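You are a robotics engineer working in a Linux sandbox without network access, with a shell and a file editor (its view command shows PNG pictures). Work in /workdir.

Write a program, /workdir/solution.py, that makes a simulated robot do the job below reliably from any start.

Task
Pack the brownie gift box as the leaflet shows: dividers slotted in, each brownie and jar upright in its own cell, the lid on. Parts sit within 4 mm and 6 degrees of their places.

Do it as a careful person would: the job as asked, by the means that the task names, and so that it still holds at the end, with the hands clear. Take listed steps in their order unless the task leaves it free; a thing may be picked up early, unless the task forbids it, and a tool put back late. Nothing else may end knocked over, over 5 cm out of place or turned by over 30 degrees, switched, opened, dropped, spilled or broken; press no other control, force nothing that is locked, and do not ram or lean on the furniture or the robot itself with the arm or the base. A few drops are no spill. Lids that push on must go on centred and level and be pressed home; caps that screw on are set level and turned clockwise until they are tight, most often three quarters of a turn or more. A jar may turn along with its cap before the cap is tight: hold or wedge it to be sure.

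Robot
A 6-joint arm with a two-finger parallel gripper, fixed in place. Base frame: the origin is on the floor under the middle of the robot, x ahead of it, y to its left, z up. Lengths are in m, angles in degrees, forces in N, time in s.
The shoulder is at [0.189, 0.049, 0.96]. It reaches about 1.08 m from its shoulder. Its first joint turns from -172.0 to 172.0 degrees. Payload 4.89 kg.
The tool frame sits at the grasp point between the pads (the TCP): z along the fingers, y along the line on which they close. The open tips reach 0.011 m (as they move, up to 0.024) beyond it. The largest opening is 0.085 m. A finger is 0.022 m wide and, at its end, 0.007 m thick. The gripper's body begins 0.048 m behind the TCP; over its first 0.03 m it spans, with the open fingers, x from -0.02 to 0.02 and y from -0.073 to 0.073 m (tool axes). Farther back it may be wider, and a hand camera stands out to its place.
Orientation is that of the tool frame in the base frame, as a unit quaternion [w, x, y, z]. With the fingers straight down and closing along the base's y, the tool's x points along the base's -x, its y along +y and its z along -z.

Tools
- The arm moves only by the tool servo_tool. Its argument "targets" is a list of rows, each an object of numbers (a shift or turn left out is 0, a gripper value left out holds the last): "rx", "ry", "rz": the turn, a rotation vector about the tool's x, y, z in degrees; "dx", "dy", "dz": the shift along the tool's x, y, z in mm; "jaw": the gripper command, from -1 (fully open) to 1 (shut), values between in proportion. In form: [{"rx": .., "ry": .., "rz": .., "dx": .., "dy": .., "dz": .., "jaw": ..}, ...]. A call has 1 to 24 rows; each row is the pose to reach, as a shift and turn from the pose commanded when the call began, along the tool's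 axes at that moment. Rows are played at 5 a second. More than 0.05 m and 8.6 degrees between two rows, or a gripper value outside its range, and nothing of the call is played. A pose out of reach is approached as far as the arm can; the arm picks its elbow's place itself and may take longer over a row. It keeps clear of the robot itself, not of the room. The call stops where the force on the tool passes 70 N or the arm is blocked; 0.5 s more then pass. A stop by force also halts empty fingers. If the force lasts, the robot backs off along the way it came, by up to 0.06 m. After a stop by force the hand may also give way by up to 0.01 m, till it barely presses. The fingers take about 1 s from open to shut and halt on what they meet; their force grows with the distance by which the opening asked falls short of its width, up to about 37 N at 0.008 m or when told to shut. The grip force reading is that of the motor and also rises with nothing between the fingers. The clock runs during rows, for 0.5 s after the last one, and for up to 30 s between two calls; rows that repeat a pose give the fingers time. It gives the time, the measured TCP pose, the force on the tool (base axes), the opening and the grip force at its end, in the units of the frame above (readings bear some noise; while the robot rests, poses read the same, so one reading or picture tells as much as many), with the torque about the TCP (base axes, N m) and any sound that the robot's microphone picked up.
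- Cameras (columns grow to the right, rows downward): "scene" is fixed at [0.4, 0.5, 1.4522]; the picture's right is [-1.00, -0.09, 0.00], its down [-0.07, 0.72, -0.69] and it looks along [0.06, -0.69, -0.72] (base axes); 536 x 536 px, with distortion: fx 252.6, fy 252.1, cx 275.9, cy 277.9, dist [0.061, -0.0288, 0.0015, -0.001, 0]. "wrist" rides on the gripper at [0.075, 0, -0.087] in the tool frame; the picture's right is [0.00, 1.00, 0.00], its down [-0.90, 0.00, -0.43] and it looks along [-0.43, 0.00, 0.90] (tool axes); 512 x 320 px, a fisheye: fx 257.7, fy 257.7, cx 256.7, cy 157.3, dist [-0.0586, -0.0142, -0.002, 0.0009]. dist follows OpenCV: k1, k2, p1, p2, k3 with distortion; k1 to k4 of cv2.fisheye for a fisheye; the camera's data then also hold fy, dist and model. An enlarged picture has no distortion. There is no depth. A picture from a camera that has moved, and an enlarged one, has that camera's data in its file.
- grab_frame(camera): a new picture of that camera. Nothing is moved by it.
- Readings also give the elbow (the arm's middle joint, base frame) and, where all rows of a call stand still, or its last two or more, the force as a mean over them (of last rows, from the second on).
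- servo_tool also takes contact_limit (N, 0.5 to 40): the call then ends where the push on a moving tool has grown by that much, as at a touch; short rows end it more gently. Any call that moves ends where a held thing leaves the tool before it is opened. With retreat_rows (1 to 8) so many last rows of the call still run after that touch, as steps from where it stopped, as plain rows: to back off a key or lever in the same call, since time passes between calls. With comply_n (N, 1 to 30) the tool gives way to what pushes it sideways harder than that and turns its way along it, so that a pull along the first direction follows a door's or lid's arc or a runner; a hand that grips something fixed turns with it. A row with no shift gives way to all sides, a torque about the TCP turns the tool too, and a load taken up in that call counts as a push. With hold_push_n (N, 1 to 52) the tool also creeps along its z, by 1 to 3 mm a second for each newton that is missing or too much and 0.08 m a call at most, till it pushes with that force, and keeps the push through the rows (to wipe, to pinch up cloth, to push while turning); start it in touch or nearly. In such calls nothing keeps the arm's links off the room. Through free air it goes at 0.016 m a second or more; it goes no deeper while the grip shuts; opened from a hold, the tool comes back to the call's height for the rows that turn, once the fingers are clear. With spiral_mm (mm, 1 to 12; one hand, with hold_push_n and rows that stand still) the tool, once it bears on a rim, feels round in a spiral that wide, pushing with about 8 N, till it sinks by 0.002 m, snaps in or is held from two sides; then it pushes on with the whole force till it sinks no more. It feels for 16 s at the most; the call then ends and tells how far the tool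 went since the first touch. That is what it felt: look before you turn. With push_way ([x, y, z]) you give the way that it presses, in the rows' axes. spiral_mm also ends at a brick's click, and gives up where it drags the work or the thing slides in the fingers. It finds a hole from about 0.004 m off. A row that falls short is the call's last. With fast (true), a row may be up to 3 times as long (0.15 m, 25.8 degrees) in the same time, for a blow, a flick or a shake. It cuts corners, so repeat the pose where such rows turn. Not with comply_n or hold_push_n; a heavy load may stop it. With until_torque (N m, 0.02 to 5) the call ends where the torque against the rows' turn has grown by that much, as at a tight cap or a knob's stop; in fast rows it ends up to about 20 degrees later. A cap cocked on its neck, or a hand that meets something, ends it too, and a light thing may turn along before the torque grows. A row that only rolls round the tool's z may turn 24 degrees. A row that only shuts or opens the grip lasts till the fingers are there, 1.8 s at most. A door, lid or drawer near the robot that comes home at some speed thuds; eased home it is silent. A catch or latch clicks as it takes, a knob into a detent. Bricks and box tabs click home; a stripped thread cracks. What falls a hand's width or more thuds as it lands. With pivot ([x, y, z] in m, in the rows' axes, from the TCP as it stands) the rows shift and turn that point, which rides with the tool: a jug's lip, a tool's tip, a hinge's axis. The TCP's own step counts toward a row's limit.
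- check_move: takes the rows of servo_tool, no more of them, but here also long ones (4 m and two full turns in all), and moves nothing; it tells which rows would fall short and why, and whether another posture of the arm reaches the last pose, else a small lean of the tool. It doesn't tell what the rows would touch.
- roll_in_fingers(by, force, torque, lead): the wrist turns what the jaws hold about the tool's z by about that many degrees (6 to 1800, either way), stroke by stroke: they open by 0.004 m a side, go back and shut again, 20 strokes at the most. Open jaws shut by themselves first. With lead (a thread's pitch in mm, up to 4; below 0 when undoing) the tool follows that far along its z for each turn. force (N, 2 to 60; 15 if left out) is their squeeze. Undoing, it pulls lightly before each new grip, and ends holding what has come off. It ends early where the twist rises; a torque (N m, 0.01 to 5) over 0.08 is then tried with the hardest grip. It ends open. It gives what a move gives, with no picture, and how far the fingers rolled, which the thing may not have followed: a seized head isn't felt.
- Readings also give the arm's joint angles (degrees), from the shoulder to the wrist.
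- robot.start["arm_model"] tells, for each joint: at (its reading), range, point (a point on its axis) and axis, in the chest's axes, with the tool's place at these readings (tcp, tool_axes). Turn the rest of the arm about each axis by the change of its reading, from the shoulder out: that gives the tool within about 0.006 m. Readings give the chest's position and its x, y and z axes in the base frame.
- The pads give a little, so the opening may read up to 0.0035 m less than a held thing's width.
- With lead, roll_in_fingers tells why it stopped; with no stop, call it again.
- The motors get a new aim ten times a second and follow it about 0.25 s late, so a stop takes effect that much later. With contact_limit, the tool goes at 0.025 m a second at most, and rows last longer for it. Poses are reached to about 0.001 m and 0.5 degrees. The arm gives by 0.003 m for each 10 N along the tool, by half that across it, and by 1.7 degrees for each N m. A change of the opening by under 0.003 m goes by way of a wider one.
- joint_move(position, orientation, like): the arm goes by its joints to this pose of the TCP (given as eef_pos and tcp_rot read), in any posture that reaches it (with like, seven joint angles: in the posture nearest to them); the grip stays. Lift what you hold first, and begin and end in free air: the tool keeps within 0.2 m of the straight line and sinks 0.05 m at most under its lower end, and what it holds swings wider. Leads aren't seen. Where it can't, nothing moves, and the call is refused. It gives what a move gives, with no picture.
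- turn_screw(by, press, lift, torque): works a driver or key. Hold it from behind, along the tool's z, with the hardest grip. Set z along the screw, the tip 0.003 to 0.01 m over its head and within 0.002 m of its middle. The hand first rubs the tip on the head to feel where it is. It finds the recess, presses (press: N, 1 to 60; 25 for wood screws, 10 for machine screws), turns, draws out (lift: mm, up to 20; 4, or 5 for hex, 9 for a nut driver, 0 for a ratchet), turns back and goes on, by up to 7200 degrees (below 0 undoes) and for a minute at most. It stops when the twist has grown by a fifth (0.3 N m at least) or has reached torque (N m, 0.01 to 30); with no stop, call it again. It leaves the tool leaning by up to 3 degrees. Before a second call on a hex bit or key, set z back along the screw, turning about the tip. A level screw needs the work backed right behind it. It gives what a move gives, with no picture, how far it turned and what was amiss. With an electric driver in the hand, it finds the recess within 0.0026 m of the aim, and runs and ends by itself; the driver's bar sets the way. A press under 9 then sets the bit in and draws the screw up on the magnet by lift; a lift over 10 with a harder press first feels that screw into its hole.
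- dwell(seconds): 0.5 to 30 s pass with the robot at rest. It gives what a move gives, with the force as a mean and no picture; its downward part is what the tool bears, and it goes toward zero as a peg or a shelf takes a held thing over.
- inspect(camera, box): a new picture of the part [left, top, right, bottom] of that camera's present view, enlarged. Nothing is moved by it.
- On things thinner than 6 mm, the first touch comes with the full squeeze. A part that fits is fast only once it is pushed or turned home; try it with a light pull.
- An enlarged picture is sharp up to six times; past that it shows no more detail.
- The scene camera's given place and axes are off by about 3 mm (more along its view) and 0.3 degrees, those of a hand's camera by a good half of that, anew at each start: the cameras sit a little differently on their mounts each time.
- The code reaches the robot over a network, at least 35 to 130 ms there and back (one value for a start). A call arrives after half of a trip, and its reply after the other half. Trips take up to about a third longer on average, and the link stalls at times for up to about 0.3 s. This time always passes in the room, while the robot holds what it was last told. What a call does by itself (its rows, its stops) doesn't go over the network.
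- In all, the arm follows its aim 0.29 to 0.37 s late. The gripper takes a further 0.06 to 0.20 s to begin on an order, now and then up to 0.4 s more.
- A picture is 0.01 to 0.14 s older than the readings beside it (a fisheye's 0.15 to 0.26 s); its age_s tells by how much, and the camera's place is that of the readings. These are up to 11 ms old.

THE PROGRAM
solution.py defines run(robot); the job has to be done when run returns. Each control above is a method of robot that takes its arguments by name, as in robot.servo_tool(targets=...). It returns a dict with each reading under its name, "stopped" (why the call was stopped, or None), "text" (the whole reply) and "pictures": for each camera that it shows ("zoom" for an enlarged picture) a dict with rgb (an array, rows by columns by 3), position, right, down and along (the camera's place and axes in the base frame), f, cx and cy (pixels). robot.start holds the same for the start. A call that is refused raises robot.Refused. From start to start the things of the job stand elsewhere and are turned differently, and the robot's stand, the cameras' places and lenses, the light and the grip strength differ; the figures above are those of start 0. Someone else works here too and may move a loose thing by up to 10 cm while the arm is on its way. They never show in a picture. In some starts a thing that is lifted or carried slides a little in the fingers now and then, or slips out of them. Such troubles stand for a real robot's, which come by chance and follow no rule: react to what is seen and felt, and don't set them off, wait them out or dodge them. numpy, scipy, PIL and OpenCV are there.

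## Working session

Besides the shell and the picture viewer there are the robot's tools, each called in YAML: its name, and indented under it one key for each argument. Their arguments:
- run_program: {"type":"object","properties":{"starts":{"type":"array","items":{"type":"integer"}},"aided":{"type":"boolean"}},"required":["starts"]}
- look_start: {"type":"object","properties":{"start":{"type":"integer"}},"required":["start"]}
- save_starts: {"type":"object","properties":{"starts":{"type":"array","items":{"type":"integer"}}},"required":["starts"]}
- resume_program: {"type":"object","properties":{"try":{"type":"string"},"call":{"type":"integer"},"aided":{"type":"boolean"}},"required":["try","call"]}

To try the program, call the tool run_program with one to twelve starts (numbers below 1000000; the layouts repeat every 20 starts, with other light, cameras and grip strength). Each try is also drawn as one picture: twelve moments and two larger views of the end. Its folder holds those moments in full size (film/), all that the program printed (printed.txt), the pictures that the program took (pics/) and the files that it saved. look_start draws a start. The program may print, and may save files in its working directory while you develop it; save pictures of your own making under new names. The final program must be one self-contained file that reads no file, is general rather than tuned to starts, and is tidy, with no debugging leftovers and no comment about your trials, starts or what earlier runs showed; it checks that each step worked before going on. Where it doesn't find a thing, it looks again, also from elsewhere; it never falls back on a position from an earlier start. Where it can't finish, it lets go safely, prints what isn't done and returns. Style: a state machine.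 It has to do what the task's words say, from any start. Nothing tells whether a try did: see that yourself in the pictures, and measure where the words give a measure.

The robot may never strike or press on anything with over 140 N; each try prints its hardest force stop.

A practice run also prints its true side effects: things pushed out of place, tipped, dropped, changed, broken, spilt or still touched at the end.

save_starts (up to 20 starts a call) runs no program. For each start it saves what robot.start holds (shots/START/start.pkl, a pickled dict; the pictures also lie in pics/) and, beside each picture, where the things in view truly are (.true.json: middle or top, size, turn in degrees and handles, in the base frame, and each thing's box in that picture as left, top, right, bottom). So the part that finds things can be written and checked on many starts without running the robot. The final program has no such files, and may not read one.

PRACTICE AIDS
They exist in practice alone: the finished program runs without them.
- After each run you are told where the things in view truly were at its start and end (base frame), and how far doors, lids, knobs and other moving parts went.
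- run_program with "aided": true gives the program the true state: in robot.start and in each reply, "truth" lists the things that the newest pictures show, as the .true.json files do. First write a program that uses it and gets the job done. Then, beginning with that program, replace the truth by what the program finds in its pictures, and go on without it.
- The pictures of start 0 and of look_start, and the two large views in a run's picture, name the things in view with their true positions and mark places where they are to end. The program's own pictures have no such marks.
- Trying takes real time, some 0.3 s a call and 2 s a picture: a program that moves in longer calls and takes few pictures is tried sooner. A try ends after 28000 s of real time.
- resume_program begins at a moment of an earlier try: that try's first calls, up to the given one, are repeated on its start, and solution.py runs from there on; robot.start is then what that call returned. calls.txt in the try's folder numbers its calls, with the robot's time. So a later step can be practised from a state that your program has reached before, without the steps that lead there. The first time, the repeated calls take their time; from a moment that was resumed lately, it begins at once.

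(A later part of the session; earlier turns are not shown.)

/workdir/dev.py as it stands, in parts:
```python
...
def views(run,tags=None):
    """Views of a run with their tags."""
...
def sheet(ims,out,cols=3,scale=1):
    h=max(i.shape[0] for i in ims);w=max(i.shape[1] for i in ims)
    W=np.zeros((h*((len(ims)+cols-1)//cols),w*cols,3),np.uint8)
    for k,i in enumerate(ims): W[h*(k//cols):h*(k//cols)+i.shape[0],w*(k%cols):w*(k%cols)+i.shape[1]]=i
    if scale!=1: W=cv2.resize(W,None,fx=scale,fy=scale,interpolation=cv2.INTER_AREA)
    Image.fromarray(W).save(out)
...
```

```bash
cd /workdir && ls runs/028_start81 | head -20; awk '/^locate long/{c++} c>=2' runs/028_start81/log.txt | cut -c1-230 | head -110
```

```text
box.pkl
calls.txt
film
film.png
log.txt
pics
printed.txt
solution.py
start.pkl
states.pkl
views.pkl
locate long #106
      plan long 4.1 (0.0, 0.0, 0.0, 0.0, 0.0, 0.016, 0.003, 0.018, 0.025)
      route 20 1
    t166.4 n11 [654.3 134.  855.3] err[ 0.3 -0.4  0.3] F[-0.1, -0.03, -0.07] T[-0.01, 0.01, -0.04] w29.6 g0.0    
    view 24 locate
      remeasure long 0.81 0.88 [-0.6  1.8  0. ] [ 0.   0.  -1.1] z 0.0036 lean 0.0
grasp long #110
      plan long 4.1 (0.0, 0.0, 0.0, 0.0, 0.0, 0.016, 0.003, 0.018, 0.025)
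      route 20 1
    t169.1 n6 [653.5 136.5 809.3] err[-0.1 -0.2 -0.7] F[0.03, -0.21, -0.2] T[0.0, 0.03, 0.0] w15.7 g0.0    
    t171.2 n3 [652.4 137.2 784.2] err[-1.2  0.5 -0.8] F[0.09, 0.14, -0.14] T[0.01, 0.01, 0.02] w15.7 g0.1 {'contact_limit': 6}   
    t172.9 n3 [652.4 137.2 784.2] err[-0.9  0.3 -0.6] F[0.12, 0.21, 0.03] T[0.02, 0.01, 0.0] w2.8 g18.1    
    t174.9 n6 [653.1 136.8 855.2] err[-0.2 -0.1  0.4] F[-0.3, 0.3, -0.1] T[-0.02, -0.01, -0.02] w2.8 g17.4    
carry long #116
      route 20 1
    t179.0 n16 [ 696.3 -139.7  851.9] err[-0.9 -0.3  1.7] F[-0.36, -0.31, -0.11] T[0.0, 0.01, 0.0] w2.8 g17.8    
align long #118
    view 25 align
      held 0.9 0.97 [-0.1  0.1 -0. ] [-0.   0.   0.3]
      track 0.64 [-0.1 -0.2 -0. ] [-0.   0.   0.5]
insert long #119
    t181.2 n6 [ 684.7 -115.2  846.7] err[ 0.5 -0.4 -0.4] F[-0.16, 0.15, 0.41] T[0.0, 0.01, 0.0] w2.8 g18.6    
    t183.5 n8 [ 684.2 -114.9  829.6] err[-0.  -0.1  0.5] F[0.0, -0.25, 0.17] T[0.0, -0.03, 0.0] w2.8 g17.8 {'contact_limit': 5}   
    t186.3 n10 [ 684.8 -114.3  818.7] err[ 0.6  0.5 -0.4] F[-0.22, 0.05, -0.09] T[-0.01, 0.02, -0.01] w2.8 g17.6 {'contact_limit': 5}   
    t189.4 n12 [ 683.9 -115.5  786.9] err[-0.3 -0.7  4.4] F[-2.76, 1.45, 10.56] T[-0.05, -0.01, 0.0] w2.8 g17.7 {'contact_limit': 12}  stopped in row 12: the force on the tool changed by as much as was asked; the commanded pose no
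      insert True [ 0.7 -0.5 -0.2] [ 0.  -0.  -0.3] -0.2 [-0.2 -0.5  1.1]
release long #123
    t190.9 n3 [ 683.9 -115.5  786.9] err[0. 0. 0.] F[-0.04, -0.05, 0.17] T[0.02, 0.01, 0.01] w12.7 g0.1    
    t191.9 n1 [ 684.5 -114.7  824.6] err[ 0.6  0.8 -2.3] F[0.1, -0.3, 0.0] T[-0.01, -0.02, 0.0] w12.7 g0.0    
check long #125
      route 20 1
    t194.2 n7 [ 708.7 -155.2  939.4] err[-1.   0.2 -0.9] F[-0.09, -0.14, 0.16] T[0.0, -0.02, 0.01] w85.3 g0.0    
    view 26 check
      track 0.74 [-0.3 -0.3 -0. ] [ 0.   0.  -0.4]
SEAT 194 long 0.7 -0.5 0.2 0 
locate long #129
search long #129
      route 20 1
    t198.5 n16 [ 617.1 -142.6  980.3] err[ 0.5 -0.8  0.8] F[-0.07, 0.19, 0.18] T[-0.02, -0.04, 0.01] w85.3 g0.0    
    view 27 search
      rack 0.8 [668.2  91.4 778.6] [-0.  -0.  -3.8]
      returned 0.07200000000000001 0.0 0.0 0
      returned 0.036000000000000004 0.0 0.0 0
      remeasure toffee 0.99 1.0 [-1.7 -1.6  4.3] [ 0.9 -0.8  0.1] z 0.0004 lean 0.7
      remeasure blondie 0.95 0.92 [0.  0.6 0.9] [ 1.4  1.3 -0.2] z -0.0002 lean 2.7
      remeasure toffee 1.0 1.0 [ 0.5 -3.8  1.7] [ 1.   1.1 -0.4] z 0.0027 lean 1.6
      remeasure jar 0.9 0.7 [ 1.1 -1.6  1.9] [ 0.6 -2.1  0.2] z 0.0014 lean 13.5
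      remeasure pistachio 0.96 0.92 [-1.1 -1.1  0.5] [ 0.2 -2.2 -0. ] z 0.0042 lean 13.2
      route 20 1
    t204.2 n10 [ 621.  -410.1  978.8] err[ 2.6  1.7 -0.7] F[0.09, -0.26, -0.16] T[-0.03, -0.03, 0.0] w85.3 g0.1    
    view 28 search
      rack 0.06 [ 874.4 -124.7  778.7] [-0.  -0.   2.2]
      returned 0.07200000000000001 0.0 0.0 0
      returned 0.036000000000000004 0.0 0.0 0
      remeasure toffee 0.88 0.94 [0.3 1.3 0.8] [ 6.  -3.1 -0.9] z 0.0043 lean 1.3
      remeasure blondie 0.64 0.81 [-2.  -0.6 -0.3] [1.8 2.6 0.4] z 0.0084 lean 3.5
      remeasure raspberry 0.97 0.94 [ 0.4 -0.1 -5.2] [ 0.5  0.6 -0.2] z 0.0034 lean 1.5
      remeasure jar 0.97 0.52 [ 2.5 -0.4 -5.4] [-0.8 -0.6 -0. ] z -0.0009 lean 3.3
      remeasure pistachio 0.86 1.0 [ 3.5 -1.9 -3.9] [ 0.3  0.8 -0.7] z 0.0014 lean 2.0
      remeasure toffee 0.97 1.0 [ 0.   2.5 -1. ] [-0.3  1.8  0.9] z 0.0016 lean 3.4
      remeasure jar 0.86 0.69 [-1.1  1.  -0.9] [0.  0.7 0. ] z 0.0003 lean 12.7
      remeasure pistachio 0.9 0.75 [ 0.9  1.1 -1. ] [-0.2  1.5 -0.5] z 0.0031 lean 14.7
      route 20 1
    t210.5 n10 [ 848.  -410.6  978.6] err[-0.4 -0.3 -0.9] F[0.01, -0.04, 0.36] T[-0.01, 0.02, 0.02] w85.3 g0.1    
    view 29 search
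      rack 0.02 [ 824.4 -153.5  778.7] [-0.  -0.   6.2]
      returned 0.07200000000000001 0.0 0.0 0
      returned 0.036000000000000004 0.0 0.0 0
      remeasure raspberry 0.89 1.0 [0.5 0.5 0.6] [ 0.4  0.3 -0.2] z -0.0017 lean 0.8
      remeasure toffee 0.93 1.0 [0.2 0.5 0.5] [-0.5  0.2  0.1] z 0.0005 lean 3.4
      remeasure blondie 0.69 0.79 [ 2.1 -0.8 -2.7] [-1.4 -2.9 -0.8] z 0.0056 lean 0.6
      remeasure pistachio 0.93 1.0 [-4.2  2.1  4.4] [-0.2 -2.2  0.8] z 0.006 lean 0.4
      remeasure toffee 1.0 0.91 [-4.5  0.9 -1.9] [-4.9 -7.2 -0.5] z 0.0 lean 6.7
      route 20 1
    t216.1 n11 [ 846.1 -140.7  979.3] err[-0.5 -0.4 -0.2] F[0.35, 0.13, -0.13] T[-0.02, 0.01, 0.0] w85.3 g0.2    
    view 30 search
      rack 0.23 [795.7  18.8 778.6] [ -0.   -0.  -23.8]
      returned 0.07200000000000001 0.0 0.0 0
      returned 0.036000000000000004 0.0 0.0 0
      remeasure blondie 0.96 0.98 [ 0.2 -0.6 -2.5] [ 0.  -1.4  0.4] z -0.0028 lean 1.3
      route 20 1
    t221.3 n11 [914.8 160.7 980.5] err[0.2 0.5 1.1] F[0.04, 0.15, 0.03] T[-0.02, 0.0, -0.01] w85.3 g0.0    
    view 31 search
      rack 0.24 [855.6 257.3 778.6] [-0.  -0.   0.2]
      returned 0.07200000000000001 0.0 0.0 0
      returned 0.036000000000000004 0.0 0.0 0
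      remeasure lid 0.89 0.35 [ 0.6 -0.1 -0.9] [-0.1  0.  -0. ] z -0.0028 lean 0.3
      route 20 1
    t226.0 n10 [654.5 136.9 979. ] err[-0.3 -1.5 -0.5] F[-0.39, 0.19, -0.2] T[-0.04, -0.02, 0.02] w85.3 g0.1    
    view 32 search
      rack 0.88 [674.8 100.9 778.6] [-0.  -0.  -5.8]
      returned 0.07200000000000001 0.4 0.0 0.47
      returned 0.036000000000000004 0.26 0.0 0.33
      strays [(0.18, array([ 0.734, -0.478])), (0.06, array([ 0.819, -0.492])), (0.03, array([ 0.653, -0.014])), (0.02, array([ 0.655, -0.287]))]
SETBACK 226.0 search long the part is nowhere to be seen None [-53. 278. 240.]
recover long #153
    t230.1 n3 [654.5 136.9 979. ] err[-0.1 -0.8 -0.2] F[-0.23, 0.24, -0.15] T[-0.01, 0.02, 0.06] w85.3 g0.2    
locate long #154
search long #154
      route 20 1
    t233.3 n11 [ 616.5 -141.7  980.7] err[-0.1  0.1  1.2] F[-0.11, -0.61, -0.12] T[-0.01, -0.01, 0.0] w85.3 g0.1    
    view 33 search
      rack 0.8 [669.9  91.4 778.6] [-0.  -0.  -1.8]
      returned 0.07200000000000001 0.0 0.0 0
      returned 0.036000000000000004 0.0 0.0 0
      remeasure toffee 0.99 1.0 [-0.1 -0.1 -0.6] [-0.2 -0.  -0.1] z -0.0003 lean 0.6
      remeasure jar 0.88 0.65 [ 1.1 -1.4  0.6] [-0.  -0.5  0.1] z 0.0011 lean 13.2
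      remeasure pistachio 0.93 0.99 [-1.1 -1.1  1.3] [ 0.1 -1.5  0.3] z 0.0047 lean 13.2
      remeasure toffee 1.0 1.0 [ 4.4 -3.7  2.4] [ 5.   4.6 -0.3] z 0.0031 lean 0.9
      remeasure blondie 0.96 0.92 [0.1 0.3 2.2] [-0.3  1.4 -0.3] z -0.0006 lean 2.6
```

```bash
cd /workdir && grep -n -v "remeasure\|shape" runs/028_start81/log.txt | cut -c1-250 | sed -n '/^[0-9]*:locate long/,$p' | head -120
```

```text
72:locate long #49
73:      plan long 4.1 (0.0, 0.0, 0.0, 0.0, 0.0, 0.016, 0.003, 0.018, 0.025)
74:      route 20 1
75:    t81.3 n11 [655.7 171.1 854.7] err[-1.5 -2.  -0.3] F[-0.04, 0.11, -0.22] T[0.02, 0.01, 0.02] w30.2 g0.1    
76:    view 15 locate
78:grasp long #53
79:      plan long 4.1 (0.0, 0.0, 0.0, 0.0, 0.0, 0.016, 0.003, 0.018, 0.025)
80:      route 20 1
81:    t83.3 n3 [656.5 173.6 809.7] err[-0.6  0.1 -0.3] F[0.29, 0.07, -0.45] T[0.0, 0.0, 0.03] w15.5 g0.0    
82:    t85.4 n3 [657.6 172.8 784.5] err[ 0.5 -0.7 -0.5] F[0.22, 0.1, -0.07] T[0.03, -0.04, -0.01] w15.5 g0.0 {'contact_limit': 6}   
83:    t87.2 n3 [657.6 172.8 784.5] err[ 0.4 -0.5 -0.4] F[0.15, 0.09, 0.09] T[0.01, 0.0, 0.0] w2.6 g18.0    
84:    t89.2 n6 [656.7 172.9 855.7] err[-0.5 -0.4  0.8] F[-0.5, 0.9, 0.3] T[-0.04, -0.01, 0.0] w2.6 g17.7    
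85:carry long #59
86:      route 20 1
87:    t93.2 n16 [ 698.7 -141.9  850.9] err[ 1.5 -0.4  0.4] F[0.08, -0.22, 0.07] T[-0.01, -0.01, 0.04] w2.6 g17.3    
88:align long #61
89:    view 16 align
90:      held 0.79 0.87 [1.3 0.1 0. ] [0.  0.  0.1]
91:      track 0.92 [-0.   0.2 -0. ] [ 0.  0. -0.]
92:insert long #62
93:    t95.6 n7 [ 685.3 -114.6  848.8] err[0.5 0.3 1.2] F[0.07, -0.18, 0.01] T[0.03, 0.04, 0.03] w2.6 g18.8    
94:    t98.0 n8 [ 684.7 -115.3  829.3] err[-0.1 -0.4 -0.3] F[-0.24, 0.13, -0.01] T[0.02, 0.02, 0.03] w2.6 g17.8 {'contact_limit': 5}   
95:    t100.5 n9 [ 685.3 -115.   821.1] err[ 0.5 -0.1  1.5] F[-0.22, -0.44, 3.79] T[0.26, 0.01, 0.0] w2.6 g18.5 {'contact_limit': 5}   
96:    t102.3 n12 [ 685.4 -115.8  813.4] err[ 0.6 -0.9 30.5] F[-0.8, -1.3, 0.6] T[0.1, 0.0, -0.01] w2.6 g17.9 {'contact_limit': 12}  stopped in row 6: the force on the tool changed by as much as was asked; the commanded pose now lies on the row's lin
97:      insert True [ 0.9  0.7 25.7] [0.  0.2 0.2] 25.8 [-0.8 -1.3  0.6]
98:SETBACK 102.3 insert long the part did not go in stopped in row 6: the force on [-24.  25.  75.]
99:recover long #66
100:lift_out long #66
101:    t104.5 n7 [ 685.1 -115.1  853.5] err[-0.3  0.7 -1.2] F[0.09, 0.2, -0.15] T[0.01, -0.01, 0.01] w2.6 g17.7    
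102:level long #67
103:      route 20 1
104:    t106.5 n6 [ 631.5 -115.1  855.1] err[-0.1  0.8 -0.9] F[-0.2, 0.19, -0.02] T[0.0, 0.0, 0.02] w2.6 g17.7    
105:    t109.5 n12 [ 631.1 -115.5  827.9] err[-0.5  0.4  1.9] F[-0.32, 0.91, 3.82] T[0.0, 0.0, 0.0] w2.6 g18.5 {'contact_limit': 4}  stopped in row 12: the force on the tool changed by as much as was asked; the commanded pose now lies on the row's li
106:    t111.5 n3 [ 631.2 -115.5  827.9] err[0.1 0.  0. ] F[0.1, -0.05, -0.2] T[0.01, 0.02, 0.01] w6.3 g0.0    
107:    t112.9 n3 [ 632.  -116.   826.2] err[ 0.4 -0.1  0.2] F[0.03, -0.09, -0.05] T[0.01, 0.0, -0.03] w6.3 g0.0 {'contact_limit': 8}   
108:    t114.5 n3 [ 632.  -116.   826.2] err[ 0.2 -0.   0.1] F[-0.01, -0.32, 0.1] T[0.0, -0.02, 0.01] w2.7 g17.8    
109:    t116.0 n4 [ 632.  -116.3  850.8] err[ 0.2 -0.3 -0.3] F[-0.3, 0.0, 0.5] T[-0.01, 0.0, -0.03] w0.0 g16.2    
110:carry long #74
111:      route 20 1
112:    t116.9 n6 [ 632.  -116.2  850.6] err[-65.2  24.5  -0.6] F[0.5, -0.4, -0.7] T[0.03, -0.02, -0.01] w0.0 g16.5   stopped in row 1: the held thing left the tool; the commanded pose is now the measured one {'stopped in row 1': 'the held thing left
113:SETBACK 116.9 carry long a move was cut short stopped in row 1: the held thi [-78.  25. 112.]
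114:recover long #76
115:    t118.6 n3 [ 631.9 -116.1  850.7] err[-0.1  0.1  0.1] F[0.16, 0.03, -0.06] T[0.0, 0.01, -0.03] w16.1 g0.0    
116:    t120.0 n3 [ 632.  -116.2  854.7] err[0. 0. 0.] F[-0.04, 0.21, -0.28] T[-0.02, -0.01, 0.0] w16.1 g0.0    
117:search long #78
118:      route 20 1
119:    t125.4 n22 [ 617.3 -127.4  942. ] err[-0.1  0.9  0.1] F[-0.1, 0.01, -0.17] T[0.01, -0.03, -0.04] w85.2 g0.0    
120:    view 17 search
121:      rack 0.42 [673.6  87.1 778.6] [-0.  -0.  -5.8]
122:      returned 0.07200000000000001 0.0 0.0 0
124:      route 20 1
125:    t129.8 n6 [ 625.8 -161.8  979.1] err[ 1.   0.1 -0.4] F[0.02, 0.21, 0.11] T[0.03, 0.0, -0.01] w85.2 g0.1    
126:    view 18 search
127:      rack 0.5 [673.6  87.1 778.6] [-0.  -0.  -5.8]
128:      returned 0.07200000000000001 0.02 0.0 0
131:      route 20 1
132:    t135.2 n10 [ 854.2 -161.8  980.3] err[-0.6 -0.7  0.8] F[0.21, -0.13, 0.12] T[0.02, 0.0, 0.02] w85.2 g0.0    
133:    view 19 search
134:      rack 0.31 [811.8  42.9 778.6] [ -0.   -0.  -25.8]
135:      returned 0.07200000000000001 0.0 0.0 0
137:      route 20 1
138:    t140.6 n12 [663.8 118.3 980.6] err[-0.   0.1  1.1] F[-0.37, 0.33, -0.1] T[0.0, 0.03, -0.01] w85.2 g0.0    
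139:    view 20 search
140:      rack 0.62 [676.6  96.8 778.6] [-0.  -0.  -3.8]
141:      returned 0.07200000000000001 0.53 0.0 0.5
142:      route 20 1
143:    t146.6 n17 [ 626.2 -432.3  979.2] err[ 0.5 -0.4 -0.3] F[0.09, 0.08, 0.11] T[-0.02, 0.01, 0.0] w85.2 g0.1    
144:    view 21 search
145:      rack 0.07 [652.3 -88.  778.6] [ -0.   -0.  -27.8]
146:      returned 0.07200000000000001 0.0 0.0 0
155:      route 20 1
156:    t154.0 n13 [ 851.1 -395.6  979.4] err[-0.4 -0.1 -0.1] F[0.11, -0.1, 0.09] T[-0.01, 0.02, -0.04] w85.2 g0.0    
157:    view 22 search
158:      rack 0.0 [ 400.  -145.5  778.6] [ -0.   -0.  -33.8]
159:      returned 0.07200000000000001 0.0 0.0 0
166:      route 20 1
167:    t160.9 n16 [924.  140.2 977.9] err[ 0.3  1.1 -1.6] F[0.06, 0.52, -0.05] T[0.03, 0.03, 0.01] w85.2 g0.1    
168:    view 23 search
169:      rack 0.21 [835.1 130.4 778.6] [-0.  -0.   4.2]
170:      returned 0.07200000000000001 0.49 0.0 0
172:      strays [(0.11, array([ 0.542, -0.511])), (0.05, array([ 0.651, -0.004])), (0.05, array([ 0.725, -0.472])), (0.0, array([ 0.491, -0.661]))]
173:locate long #106
174:      plan long 4.1 (0.0, 0.0, 0.0, 0.0, 0.0, 0.016, 0.003, 0.018, 0.025)
175:      route 20 1
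176:    t166.4 n11 [654.3 134.  855.3] err[ 0.3 -0.4  0.3] F[-0.1, -0.03, -0.07] T[-0.01, 0.01, -0.04] w29.6 g0.0    
177:    view 24 locate
179:grasp long #110
180:      plan long 4.1 (0.0, 0.0, 0.0, 0.0, 0.0, 0.016, 0.003, 0.018, 0.025)
181:      route 20 1
182:    t169.1 n6 [653.5 136.5 809.3] err[-0.1 -0.2 -0.7] F[0.03, -0.21, -0.2] T[0.0, 0.03, 0.0] w15.7 g0.0    
183:    t171.2 n3 [652.4 137.2 784.2] err[-1.2  0.5 -0.8] F[0.09, 0.14, -0.14] T[0.01, 0.01, 0.02] w15.7 g0.1 {'contact_limit': 6}   
184:    t172.9 n3 [652.4 137.2 784.2] err[-0.9  0.3 -0.6] F[0.12, 0.21, 0.03] T[0.02, 0.01, 0.0] w2.8 g18.1    
185:    t174.9 n6 [653.1 136.8 855.2] err[-0.2 -0.1  0.4] F[-0.3, 0.3, -0.1] T[-0.02, -0.01, -0.02] w2.8 g17.4    
186:carry long #116
187:      route 20 1
188:    t179.0 n16 [ 696.3 -139.7  851.9] err[-0.9 -0.3  1.7] F[-0.36, -0.31, -0.11] T[0.0, 0.01, 0.0] w2.8 g17.8    
189:align long #118
190:    view 25 align
191:      held 0.9 0.97 [-0.1  0.1 -0. ] [-0.   0.   0.3]
192:      track 0.64 [-0.1 -0.2 -0. ] [-0.   0.   0.5]
193:insert long #119
194:    t181.2 n6 [ 684.7 -115.2  846.7] err[ 0.5 -0.4 -0.4] F[-0.16, 0.15, 0.41] T[0.0, 0.01, 0.0] w2.8 g18.6    
195:    t183.5 n8 [ 684.2 -114.9  829.6] err[-0.  -0.1  0.5] F[0.0, -0.25, 0.17] T[0.0, -0.03, 0.0] w2.8 g17.8 {'contact_limit': 5}   
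196:    t186.3 n10 [ 684.8 -114.3  818.7] err[ 0.6  0.5 -0.4] F[-0.22, 0.05, -0.09] T[-0.01, 0.02, -0.01] w2.8 g17.6 {'contact_limit': 5}   
197:    t189.4 n12 [ 683.9 -115.5  786.9] err[-0.3 -0.7  4.4] F[-2.76, 1.45, 10.56] T[-0.05, -0.01, 0.0] w2.8 g17.7 {'contact_limit': 12}  stopped in row 12: the force on the tool changed by as much as was asked; the commanded pose now lies on the ro
198:      insert True [ 0.7 -0.5 -0.2] [ 0.  -0.  -0.3] -0.2 [-0.2 -0.5  1.1]
199:release long #123
200:    t190.9 n3 [ 683.9 -115.5  786.9] err[0. 0. 0.] F[-0.04, -0.05, 0.17] T[0.02, 0.01, 0.01] w12.7 g0.1    
201:    t191.9 n1 [ 684.5 -114.7  824.6] err[ 0.6  0.8 -2.3] F[0.1, -0.3, 0.0] T[-0.01, -0.02, 0.0] w12.7 g0.0    
202:check long #125
203:      route 20 1
204:    t194.2 n7 [ 708.7 -155.2  939.4] err[-1.   0.2 -0.9] F[-0.09, -0.14, 0.16] T[0.0, -0.02, 0.01] w85.3 g0.0    
205:    view 26 check
206:      track 0.74 [-0.3 -0.3 -0. ] [ 0.   0.  -0.4]
207:SEAT 194 long 0.7 -0.5 0.2 0 
208:locate long #129
209:search long #129
210:      route 20 1
211:    t198.5 n16 [ 617.1 -142.6  980.3] err[ 0.5 -0.8  0.8] F[-0.07, 0.19, 0.18] T[-0.02, -0.04, 0.01] w85.3 g0.0    
212:    view 27 search
```

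```bash
cd /workdir && cat dev.py ends.py t_k.py rep.sh; cat runs/028_start81/printed.txt | head -40
```

```text
import numpy as np, cv2, json, pickle, glob
from PIL import Image
def load(path):
    p=json.load(open(path[:-4]+'.json'))
    for k in ('position','right','down','along'): p[k]=np.array(p[k])
    p['rgb']=np.array(Image.open(path).convert('RGB'))
    return p
def proj(p,X):
    X=np.asarray(X,float)
    R=np.array([p['right'],p['down'],p['along']])
    c=(X-p['position'])@R.T
    m=p.get('model')
    f=p['f'];fy=p.get('fy',f)
    if m=='fisheye':
        r=np.hypot(c[...,0],c[...,1])+1e-12;th=np.arctan2(r,c[...,2]);k=p['dist']
        td=th*(1+k[0]*th**2+k[1]*th**4+k[2]*th**6+k[3]*th**8)
        x,y=c[...,0]/r*td,c[...,1]/r*td
        x=np.where(th<1.15,x,99)
    else:
        z=np.maximum(c[...,2],1e-6)
        x,y=c[...,0]/z,c[...,1]/z
        if m=='radial':
            k1,k2,p1,p2,k3=p['dist'];r2=x*x+y*y;g=1+k1*r2+k2*r2**2+k3*r2**3
            x,y=np.where(r2<2.5,x*g+2*p1*x*y+p2*(r2+2*x*x),99),y*g+p1*(r2+2*y*y)+2*p2*x*y
    return np.stack([f*x+p['cx'],fy*y+p['cy']],-1)
def ortho(p,z,x0,x1,y0,y1,res):
    xs=np.arange(x1,x0,-res);ys=np.arange(y1,y0,-res)
    X,Y=np.meshgrid(xs,ys,indexing='ij')
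    uv=proj(p,np.stack([X,Y,np.full_like(X,z)],-1)).astype(np.float32)
    return cv2.remap(p['rgb'],uv[...,0],uv[...,1],cv2.INTER_LINEAR)
def scatter(groups,out,xr,yr,size=800):
    from PIL import ImageDraw
    im=Image.new('RGB',(size,size),'white'); d=ImageDraw.Draw(im)
    cols=['red','green','blue','orange','magenta','black','cyan','brown','gray','purple','olive','teal','gold']
    f=lambda x,y:((x-xr[0])/(xr[1]-xr[0])*size,size-(y-yr[0])/(yr[1]-yr[0])*size)
    for t in np.arange(-3,3,.2):
        d.line([f(t,yr[0]),f(t,yr[1])],fill='#ddd'); d.line([f(xr[0],t),f(xr[1],t)],fill='#ddd')
        d.text((f(t,0)[0],size-12),f'{t:.1f}',fill='black'); d.text((0,f(0,t)[1]),f'{t:.1f}',fill='black')
    for k,(n,L) in enumerate(groups.items()):
        for x,y in L: u,v=f(x,y); d.ellipse([u-2,v-2,u+2,v+2],fill=cols[k%13])
        d.text((40,10+12*k),n,fill=cols[k%13])
    im.save(out)
def views(run,tags=None):
    """Views of a run with their tags."""
    import t_core as C
    metas=[]
    with open(f'{run}/views.pkl','rb') as f:
        while True:
            try: metas.append(pickle.load(f))
            except EOFError: break
    if tags: metas=[m for m in metas if m['tag'] in tags or m['n'] in tags]
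    ims={}
    for p in sorted(glob.glob(f'{run}/pics/*.png')):
        a=np.array(Image.open(p).convert('RGB')); ims[int(a.astype(int).sum())]=(a,p)
    out=[]
    for m in metas:
        if m['key'] not in ims: continue
        v=C.View(dict(m['pic'],rgb=ims[m['key']][0]),m['correction'],m['opening']); v.tag=m['tag']; v.n=m['n']; v.path=ims[m['key']][1]; v.meta=m
        out.append(v)
    return out
def draw(v,items,scale=1,im=None):
    """items: (outline or points, pose, colour)"""
    import t_core as C
    if im is None: im=cv2.resize(v.rgb,None,fx=scale,fy=scale,interpolation=cv2.INTER_CUBIC)
    for o,P,c in items:
        pts=C.apply(P,o.points if hasattr(o,'points') else o)
        if hasattr(o,'points'):
            ray=C.unit(v.eye-pts); n=C.unit(np.cross(ray,o.along@P[:3,:3].T)); n*=np.sign((n*(o.out@P[:3,:3].T)).sum(1))[:,None]
            pts=(pts+n*o.radius[:,None])[o.turned_to(C.apply(C.inv(P),v.eye))]
        if not len(pts): continue
        for u in (v.project(pts)+.5)*scale-.5:
            if np.abs(u).max()<5000: cv2.circle(im,(int(u[0]*16),int(u[1]*16)),14,c,-1,cv2.LINE_AA,4)
    return im
def sheet(ims,out,cols=3,scale=1):
    h=max(i.shape[0] for i in ims);w=max(i.shape[1] for i in ims)
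    W=np.zeros((h*((len(ims)+cols-1)//cols),w*cols,3),np.uint8)
    for k,i in enumerate(ims): W[h*(k//cols):h*(k//cols)+i.shape[0],w*(k%cols):w*(k%cols)+i.shape[1]]=i
    if scale!=1: W=cv2.resize(W,None,fx=scale,fy=scale,interpolation=cv2.INTER_AREA)
    Image.fromarray(W).save(out)
def bench(run):
    """A Packer rebuilt from a run's survey."""
    import t_core as C, re, types
    s=int(re.search(r'start(\d+)',run).group(1))
    import os
    st=pickle.load(open(f'/workdir/shots/{s if os.path.exists(f"/workdir/shots/{s}") else s%20}/start.pkl','rb'))
    b=C.Packer(types.SimpleNamespace(start=st,Refused=KeyError))
    box,corr=pickle.load(open(run+'/box.pkl','rb')); b.set_box(box); b.arm.correction=corr
    b.all=views(run); first=[v for v in b.all if v.tag=='find_box'][-1]
    b.white=C.find_white(first,b.table); b.sv=[v for v in b.all if v.tag=='survey']
    b.map_fixtures(b.sv+[first],0)
    return b
import sys,glob,cv2,numpy as np; from dev import sheet; from PIL import Image
ims=[]
for r in sorted(glob.glob(f'runs/{sys.argv[1]}*')):
    f=np.array(Image.open(sorted(glob.glob(r+'/film/*.png'))[-1]).convert('RGB')); p=np.array(Image.open(sorted(glob.glob(r+'/pics/*.png'))[-1]).convert('RGB'))
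    f=cv2.resize(f[130:430,20:400],(380,300)); p=cv2.resize(p,(300,300),interpolation=cv2.INTER_AREA)
    im=np.hstack([f,p]).copy(); cv2.putText(im,r.split('start')[1],(5,22),0,.8,(255,0,0),2); ims.append(im)
sheet(ims,'v/a.png',2 if len(ims)<9 else 3,1 if len(ims)<9 else .75)
from dev import *; from t_core import *
import sys,re
run=sys.argv[1]; L=open(run+'/log.txt').read(); i=L.index('left the tool'); ns=[int(x) for x in re.findall(r'view (\d+) ',L[i:])][:int(sys.argv[2])]
sheet([v.rgb for v in views(run,tuple(ns))],'v/a.png',3)
print(ns)
#!/bin/bash
# rep.sh run-prefix : setbacks, nudges, tamps
for r in runs/$1*; do echo "== $r: centre $(grep -c '^centre' $r/log.txt) square $(grep -c '^square' $r/log.txt) noreach $(grep -c NOREACH $r/log.txt) tamp $(grep -c '^tamp' $r/log.txt) level $(grep -c '^level' $r/log.txt) minroute $(grep route $r/log.txt | awk '{print $2}' | sort -n | head -3 | tr '\n' ' ')"; grep SETBACK $r/log.txt | cut -c9-130; done
Not done: long divider, short divider, short divider, short divider, jar, jar, toffee brownie, toffee brownie, toffee brownie, toffee brownie, pistachio brownie, pistachio brownie, raspberry brownie, raspberry brownie, blondie, blondie, lid
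```

```bash
cd /workdir && python -c "
from dev import *
sheet([v.rgb for v in views('runs/028_start81',(15,16,17,18,25,26))],'v/a.png',3)
"; grep -n -v "remeasure\|shape" runs/028_start90/log.txt | cut -c1-250 | sed -n '/^[0-9]*:locate long/,$p' | sed -n 28,90p
```

```text
97:    t109.2 n1 [534.8 -13.1 824.2] err[-0.7  1.7  1.4] F[0.9, 0.9, 0.3] T[-0.03, -0.03, -0.02] w12.9 g0.0    
98:check long #68
99:      route 20 1
100:    t111.4 n7 [562.2 -51.3 941.5] err[1.5 2.6 0.5] F[-0.14, -0.17, 0.56] T[-0.02, -0.01, -0.04] w85.1 g0.1    
101:    view 17 check
102:      track 0.96 [-0.3 -0.3  0. ] [-0.   0.   0.1]
103:SEAT 111 long 0.7 0.1 0.5 0 
104:locate long #72
105:      plan long 4.1 (0.0, 0.0, 0.0, 0.0, 0.0, 0.016, 0.003, 0.018, 0.025)
106:      route 20 1
107:    t115.2 n15 [465.9 258.2 854.7] err[-0.3 -0.8 -1.1] F[-0.14, 0.1, 0.0] T[-0.04, -0.01, 0.0] w30.7 g0.1    
108:    view 18 locate
110:grasp long #76
111:      plan long 4.1 (0.0, 0.0, 0.0, 0.0, 0.0, 0.016, 0.003, 0.018, 0.025)
112:      route 20 1
113:    t117.1 n3 [472.1 256.7 812.1] err[ 1.9 -1.6  1.2] F[0.79, 0.31, -0.55] T[-0.01, 0.01, -0.03] w15.7 g0.0    
114:    t119.2 n3 [469.8 256.5 786.3] err[-0.4 -1.8  0.4] F[-0.03, 0.0, -0.29] T[0.01, -0.02, 0.04] w15.7 g0.1 {'contact_limit': 6}   
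115:    t120.9 n3 [469.8 256.5 786.3] err[-0.3 -1.4  0.3] F[-0.14, 0.1, 0.25] T[-0.01, -0.03, 0.01] w2.8 g31.0    
116:    t122.8 n6 [471.  257.2 855.6] err[ 0.9 -0.7 -0.4] F[-0.9, 0.5, 0.1] T[0.02, -0.02, 0.01] w0.0 g29.0    
117:carry long #82
118:      route 20 1
119:    t123.6 n15 [471.1 257.  855.5] err[-126.6  296.6    3.2] F[0.2, 0.0, 0.2] T[0.01, 0.04, 0.01] w0.0 g28.8   stopped in row 1: the held thing left the tool; the commanded pose is now the measured one {'stopped in row 1': 'the held thing left th
120:SETBACK 123.6 carry long a move was cut short stopped in row 1: the held thi [-88. 297. 116.]
121:recover long #84
122:    t125.3 n3 [471.  257.2 855.4] err[-0.1  0.2 -0.1] F[-0.03, -0.16, -0.18] T[0.04, -0.04, 0.0] w16.1 g0.0    
123:    t126.6 n3 [471.  257.2 855.4] err[-0.1  0.2 -0.1] F[-0.14, 0.07, 0.26] T[0.01, -0.02, -0.02] w16.1 g0.0    
124:search long #86
125:      route 20 1
126:    t128.8 n7 [451.6 257.4 943.3] err[-0.5  0.3  0.6] F[-0.09, -0.13, 0.2] T[0.03, -0.02, -0.04] w84.8 g0.1    
127:    view 19 search
128:      rack 0.9 [479.9 218.6 779.5] [ -0.    0.  -13.9]
129:      returned 0.07200000000000001 0.28 0.0 0.44
130:      returned 0.036000000000000004 0.42 0.44 0.69
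131:      route 20 1
132:    t132.1 n6 [506.8 239.5 978.3] err[ 0.1 -0.6 -2. ] F[0.06, -0.17, 0.3] T[0.0, 0.01, 0.0] w84.8 g0.0    
133:    view 20 search
134:      rack 0.75 [483.8 217.6 779.5] [ -0.    0.  -13.9]
135:      returned 0.07200000000000001 0.28 0.36 0.54
136:      returned 0.036000000000000004 0.51 0.49 0.51
137:      route 20 1
138:    t136.6 n11 [468.6 -41.  978.4] err[ 1.  -1.  -1.9] F[0.24, -0.41, -0.41] T[-0.02, -0.03, 0.01] w84.8 g0.1    
139:    view 21 search
140:      rack 0.5 [495.5 198.2 779.5] [ -0.    0.  -13.9]
141:      returned 0.07200000000000001 0.0 0.96 0
142:      returned 0.036000000000000004 0.0 1.0 0
146:      route 20 1
147:    t142.2 n14 [765.5 263.  981.1] err[-1.1  2.   0.9] F[0.28, 0.22, 0.31] T[0.0, 0.02, -0.03] w84.8 g0.1    
148:    view 22 search
149:      rack 0.31 [708.6 343.3 779.4] [ -0.    0.  -15.9]
150:      returned 0.07200000000000001 0.0 0.0 0
151:      returned 0.036000000000000004 0.0 0.0 0
153:      route 20 1
154:    t146.7 n11 [695.9 -38.6 982.7] err[-1.7  0.6  2.4] F[-0.09, -0.28, -0.06] T[-0.01, -0.02, 0.01] w84.8 g0.1    
155:    view 23 search
156:      rack 0.19 [654.7 158.8 779.4] [-0.   0.  -1.9]
157:      returned 0.07200000000000001 0.0 0.0 0
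158:      returned 0.036000000000000004 0.0 0.0 0
160:      route 20 1
161:    t152.0 n12 [ 470.4 -311.8  979.6] err[ 1.9 -1.8 -0.8] F[0.04, -0.11, -0.12] T[-0.02, -0.05, 0.0] w84.8 g0.1    
162:    view 24 search
163:      rack 0.07 [631.3 -10.5 779.5] [ -0.    0.  -29.9]
164:      returned 0.07200000000000001 0.0 0.0 0
165:      returned 0.036000000000000004 0.0 0.0 0
```

View /workdir/v/a.png

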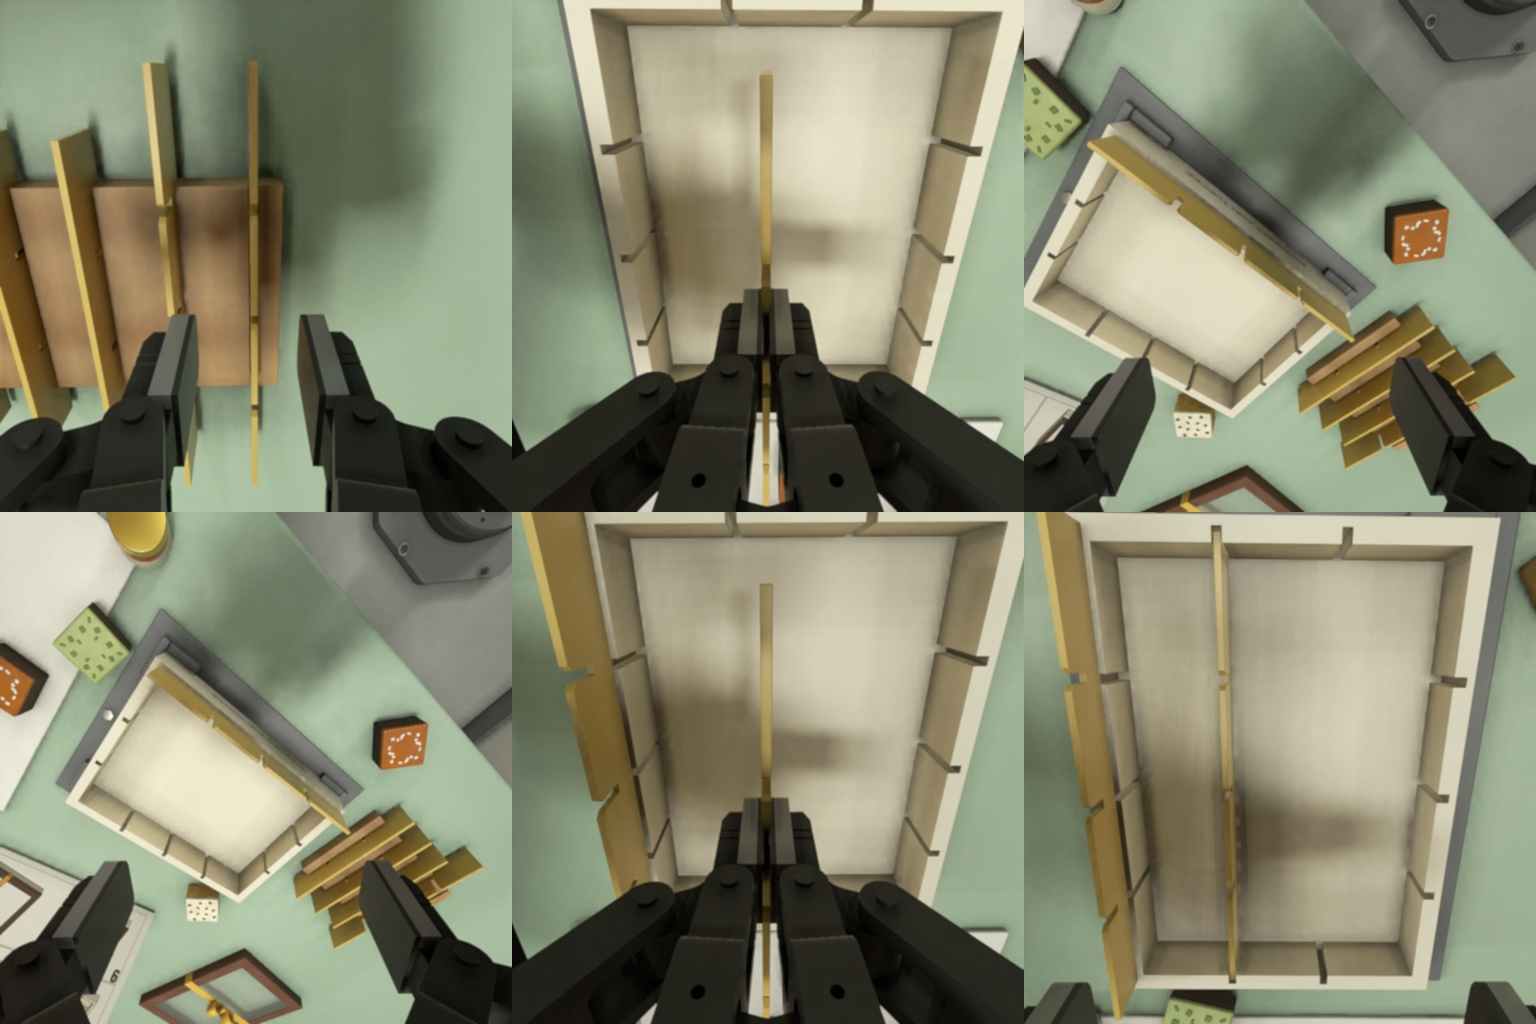

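```bash
cd /workdir && python -c "
from dev import *
vs=views('runs/028_start90',(18,19,20))
sheet([cv2.resize(v.rgb,None,fx=1.3,fy=1.3) for v in vs],'v/a.png',3)
"; grep -h "SETBACK" runs/0[12]*/log.txt | grep -E " (long|short) " | grep -v "nowhere\|not in view" | cut -c9-140; grep -c "^insert \(long\|short\)" runs/02[28]*/log.txt
```

```text
27.0 measure_box long the box could not be measured None [-19.  -0. 167.]
192.0 insert short the part did not go in stopped in row 8: the force on [ -1. -49.  88.]
325.4 grasp toffee a move was cut short stopped in row 1: the force on [-162. -315.   51.]
505.2 grasp raspberry a move was cut short stopped in row 6: the held thi [ 157. -203.  117.]
86.5 insert long the part did not go in stopped in row 9: the force on [-25.  22.  84.]
355.4 carry toffee a move was cut short stopped in row 1: the held thi [  70. -421.  114.]
85.5 insert long the part did not go in stopped in row 8: the force on [-24.  30.  87.]
123.3 insert long the part did not go in stopped in row 8: the force on [26. 22. 63.]
133.4 insert long the part did not go in stopped in row 8: the force on [26. 24. 62.]
153.3 insert long the part did not go in stopped in row 8: the force on [25. 25. 85.]
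187.6 insert short the part did not go in stopped in row 6: the force on [ 1.  1. 87.]
194.4 insert short the part did not go in stopped in row 7: the force on [-3.  0. 87.]
243.8 insert short the part did not go in stopped in row 7: the force on [ -4. -50.  87.]
520.3 carry pistachio a move was cut short stopped in row 8: the held thi [ 74. -94. 115.]
112.6 align long the part is not seen in the fingers None [ 23. -24. 113.]
141.2 grasp short a move was cut short stopped in row 6: the held thi [-48. 249. 115.]
168.7 insert short the part did not go in stopped in row 7: the force on [ -2. -50.  85.]
204.0 insert short the part did not go in stopped in row 7: the force on [ 1. 50. 85.]
76.1 locate long the part is not where it was None [-19. 355. 117.]
129.6 align long the part is not seen in the fingers None [ 26.   0. 111.]
145.4 align long the part is not seen in the fingers None [ 26.   1. 110.]
192.4 align short the part is not seen in the fingers None [ 21.   3. 115.]
272.7 align short the part is not seen in the fingers None [ 26.  52. 111.]
150.7 insert short the part did not go in stopped in row 5: the force on [ 7.  0. 87.]
116.6 align long the part is not seen in the fingers None [ 24.   0. 109.]
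188.1 align short the part is not seen in the fingers None [ 25. -48. 111.]
200.5 align short the part is not seen in the fingers None [ 25.  52. 111.]
513.3 grasp raspberry a move was cut short stopped in row 2: the force on [  66. -273.   56.]
237.7 search jar a move was cut short None [-164. -119.  149.]
240.3 search jar a move was cut short None [-164. -119.  150.]
242.8 search jar a move was cut short None [-164. -119.  150.]
245.2 search jar a move was cut short None [-164. -119.  150.]
247.5 search jar a move was cut short None [-164. -119.  150.]
249.8 search jar a move was cut short None [-164. -119.  150.]
252.3 search jar a move was cut short None [-164. -119.  150.]
184.8 locate short the part is not where it was None [-46. 175. 115.]
209.5 insert short the part did not go in stopped in row 5: the force on [ 9. 49. 91.]
427.7 grasp toffee a move was cut short stopped in row 5: the held thi [-110. -396.  117.]
70.5 locate long the part is not where it was None [-25. 360. 117.]
426.2 carry toffee a move was cut short stopped in row 10: the held th [-30.  32. 110.]
164.2 grasp short a move was cut short stopped in row 5: the held thi [-31. 218. 116.]
499.5 carry raspberry a move was cut short stopped in row 14: the held th [-109. -105.  111.]
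200.3 locate short the part is not where it was None [-15. 195. 117.]
122.5 grasp long a move was cut short stopped in row 6: the held thi [-57. 324. 116.]
670.9 carry lid a move was cut short stopped in row 1: the held thi [242. 256. 116.]
0.0 find_box long there is no clear way to move None 
7.3 find_box long there is no clear way to move None 
7.3 look_around long there is no clear way to move None 
15.0 find_box long there is no clear way to move None 
15.0 look_around long there is no clear way to move None 
22.6 find_box long there is no clear way to move None 
22.6 look_around long there is no clear way to move None 
30.4 find_box long there is no clear way to move None 
27.6 survey long there is no clear way to move None [-19.  -0. 165.]
27.6 survey long there is no clear way to move None [-19.  -0. 165.]
0.0 find_box long there is no clear way to move None 
0.0 look_around long there is no clear way to move None 
0.0 look_around long there is no clear way to move None 
0.0 look_around long there is no clear way to move None 
0.0 look_around long there is no clear way to move None 
0.0 look_around long there is no clear way to move None 
0.0 look_around long there is no clear way to move None 
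0.0 look_around long there is no clear way to move None 
192.3 insert short the part did not go in stopped in row 6: the force on [ 12. -51.  90.]
218.1 insert short the part did not go in stopped in row 7: the force on [-1. 52. 87.]
0.0 find_box long there is no clear way to move None 
0.0 look_around long there is no clear way to move None 
0.0 look_around long there is no clear way to move None 
0.0 look_around long there is no clear way to move None 
0.0 look_around long there is no clear way to move None 
0.0 look_around long there is no clear way to move None 
0.0 look_around long there is no clear way to move None 
0.0 look_around long there is no clear way to move None 
0.0 find_box long there is no clear way to move None 
0.0 look_around long there is no clear way to move None 
0.0 look_around long there is no clear way to move None 
0.0 look_around long there is no clear way to move None 
0.0 look_around long there is no clear way to move None 
0.0 look_around long there is no clear way to move None 
0.0 look_around long there is no clear way to move None 
0.0 look_around long there is no clear way to move None 
26.3 survey long there is no clear way to move None [-19.   0. 166.]
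26.3 survey long there is no clear way to move None [-19.   0. 166.]
26.3 survey long there is no clear way to move None [-19.   0. 166.]
26.3 survey long there is no clear way to move None [-19.   0. 166.]
104.5 insert long the part did not go in stopped in row 7: the force on [-24.  25.  85.]
306.6 grasp jar a move was cut short stopped in row 5: the held thi [  -3. -418.  117.]
351.5 grasp toffee a move was cut short stopped in row 2: the force on [-165. -382.   52.]
479.9 grasp raspberry a move was cut short stopped in row 1: the force on [149. 132.  50.]
69.6 locate long the part is not where it was None [-94. 333. 116.]
77.3 locate long the part is not where it was None [-96. 335. 116.]
85.6 locate long the part is not where it was None [-94. 332. 116.]
95.7 locate long the part is not where it was None [-96. 337. 117.]
104.0 locate long the part is not where it was None [-97. 334. 116.]
111.9 locate long the part is not where it was None [-97. 335. 117.]
120.5 locate long the part is not where it was None [-94. 332. 116.]
131.3 locate long the part is not where it was None [-96. 337. 118.]
102.3 insert long the part did not go in stopped in row 6: the force on [-24.  25.  75.]
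116.9 carry long a move was cut short stopped in row 1: the held thi [-78.  25. 112.]
376.7 grasp toffee a move was cut short stopped in row 6: the held thi [-106. -398.  116.]
123.6 carry long a move was cut short stopped in row 1: the held thi [-88. 297. 116.]
139.3 grasp short a move was cut short stopped in row 6: the held thi [-38. 244. 115.]
87.4 insert long the part did not go in stopped in row 7: the force on [-25. -27.  86.]
613.5 carry lid a move was cut short stopped in row 1: the held thi [242. 304. 116.]
638.7 carry lid a move was cut short stopped in row 9: the held thi [117. 146. 116.]
runs/022_start102/log.txt:5
runs/022_start105/log.txt:5
runs/022_start107/log.txt:5
runs/022_start123/log.txt:5
runs/022_start80/log.txt:5
runs/022_start97/log.txt:0
runs/028_start117/log.txt:5
runs/028_start81/log.txt:2
runs/028_start86/log.txt:5
runs/028_start88/log.txt:5
runs/028_start89/log.txt:5
runs/028_start90/log.txt:1
runs/028_start91/log.txt:5
runs/028_start92/log.txt:5
runs/028_start94/log.txt:6
runs/028_start95/log.txt:5
```

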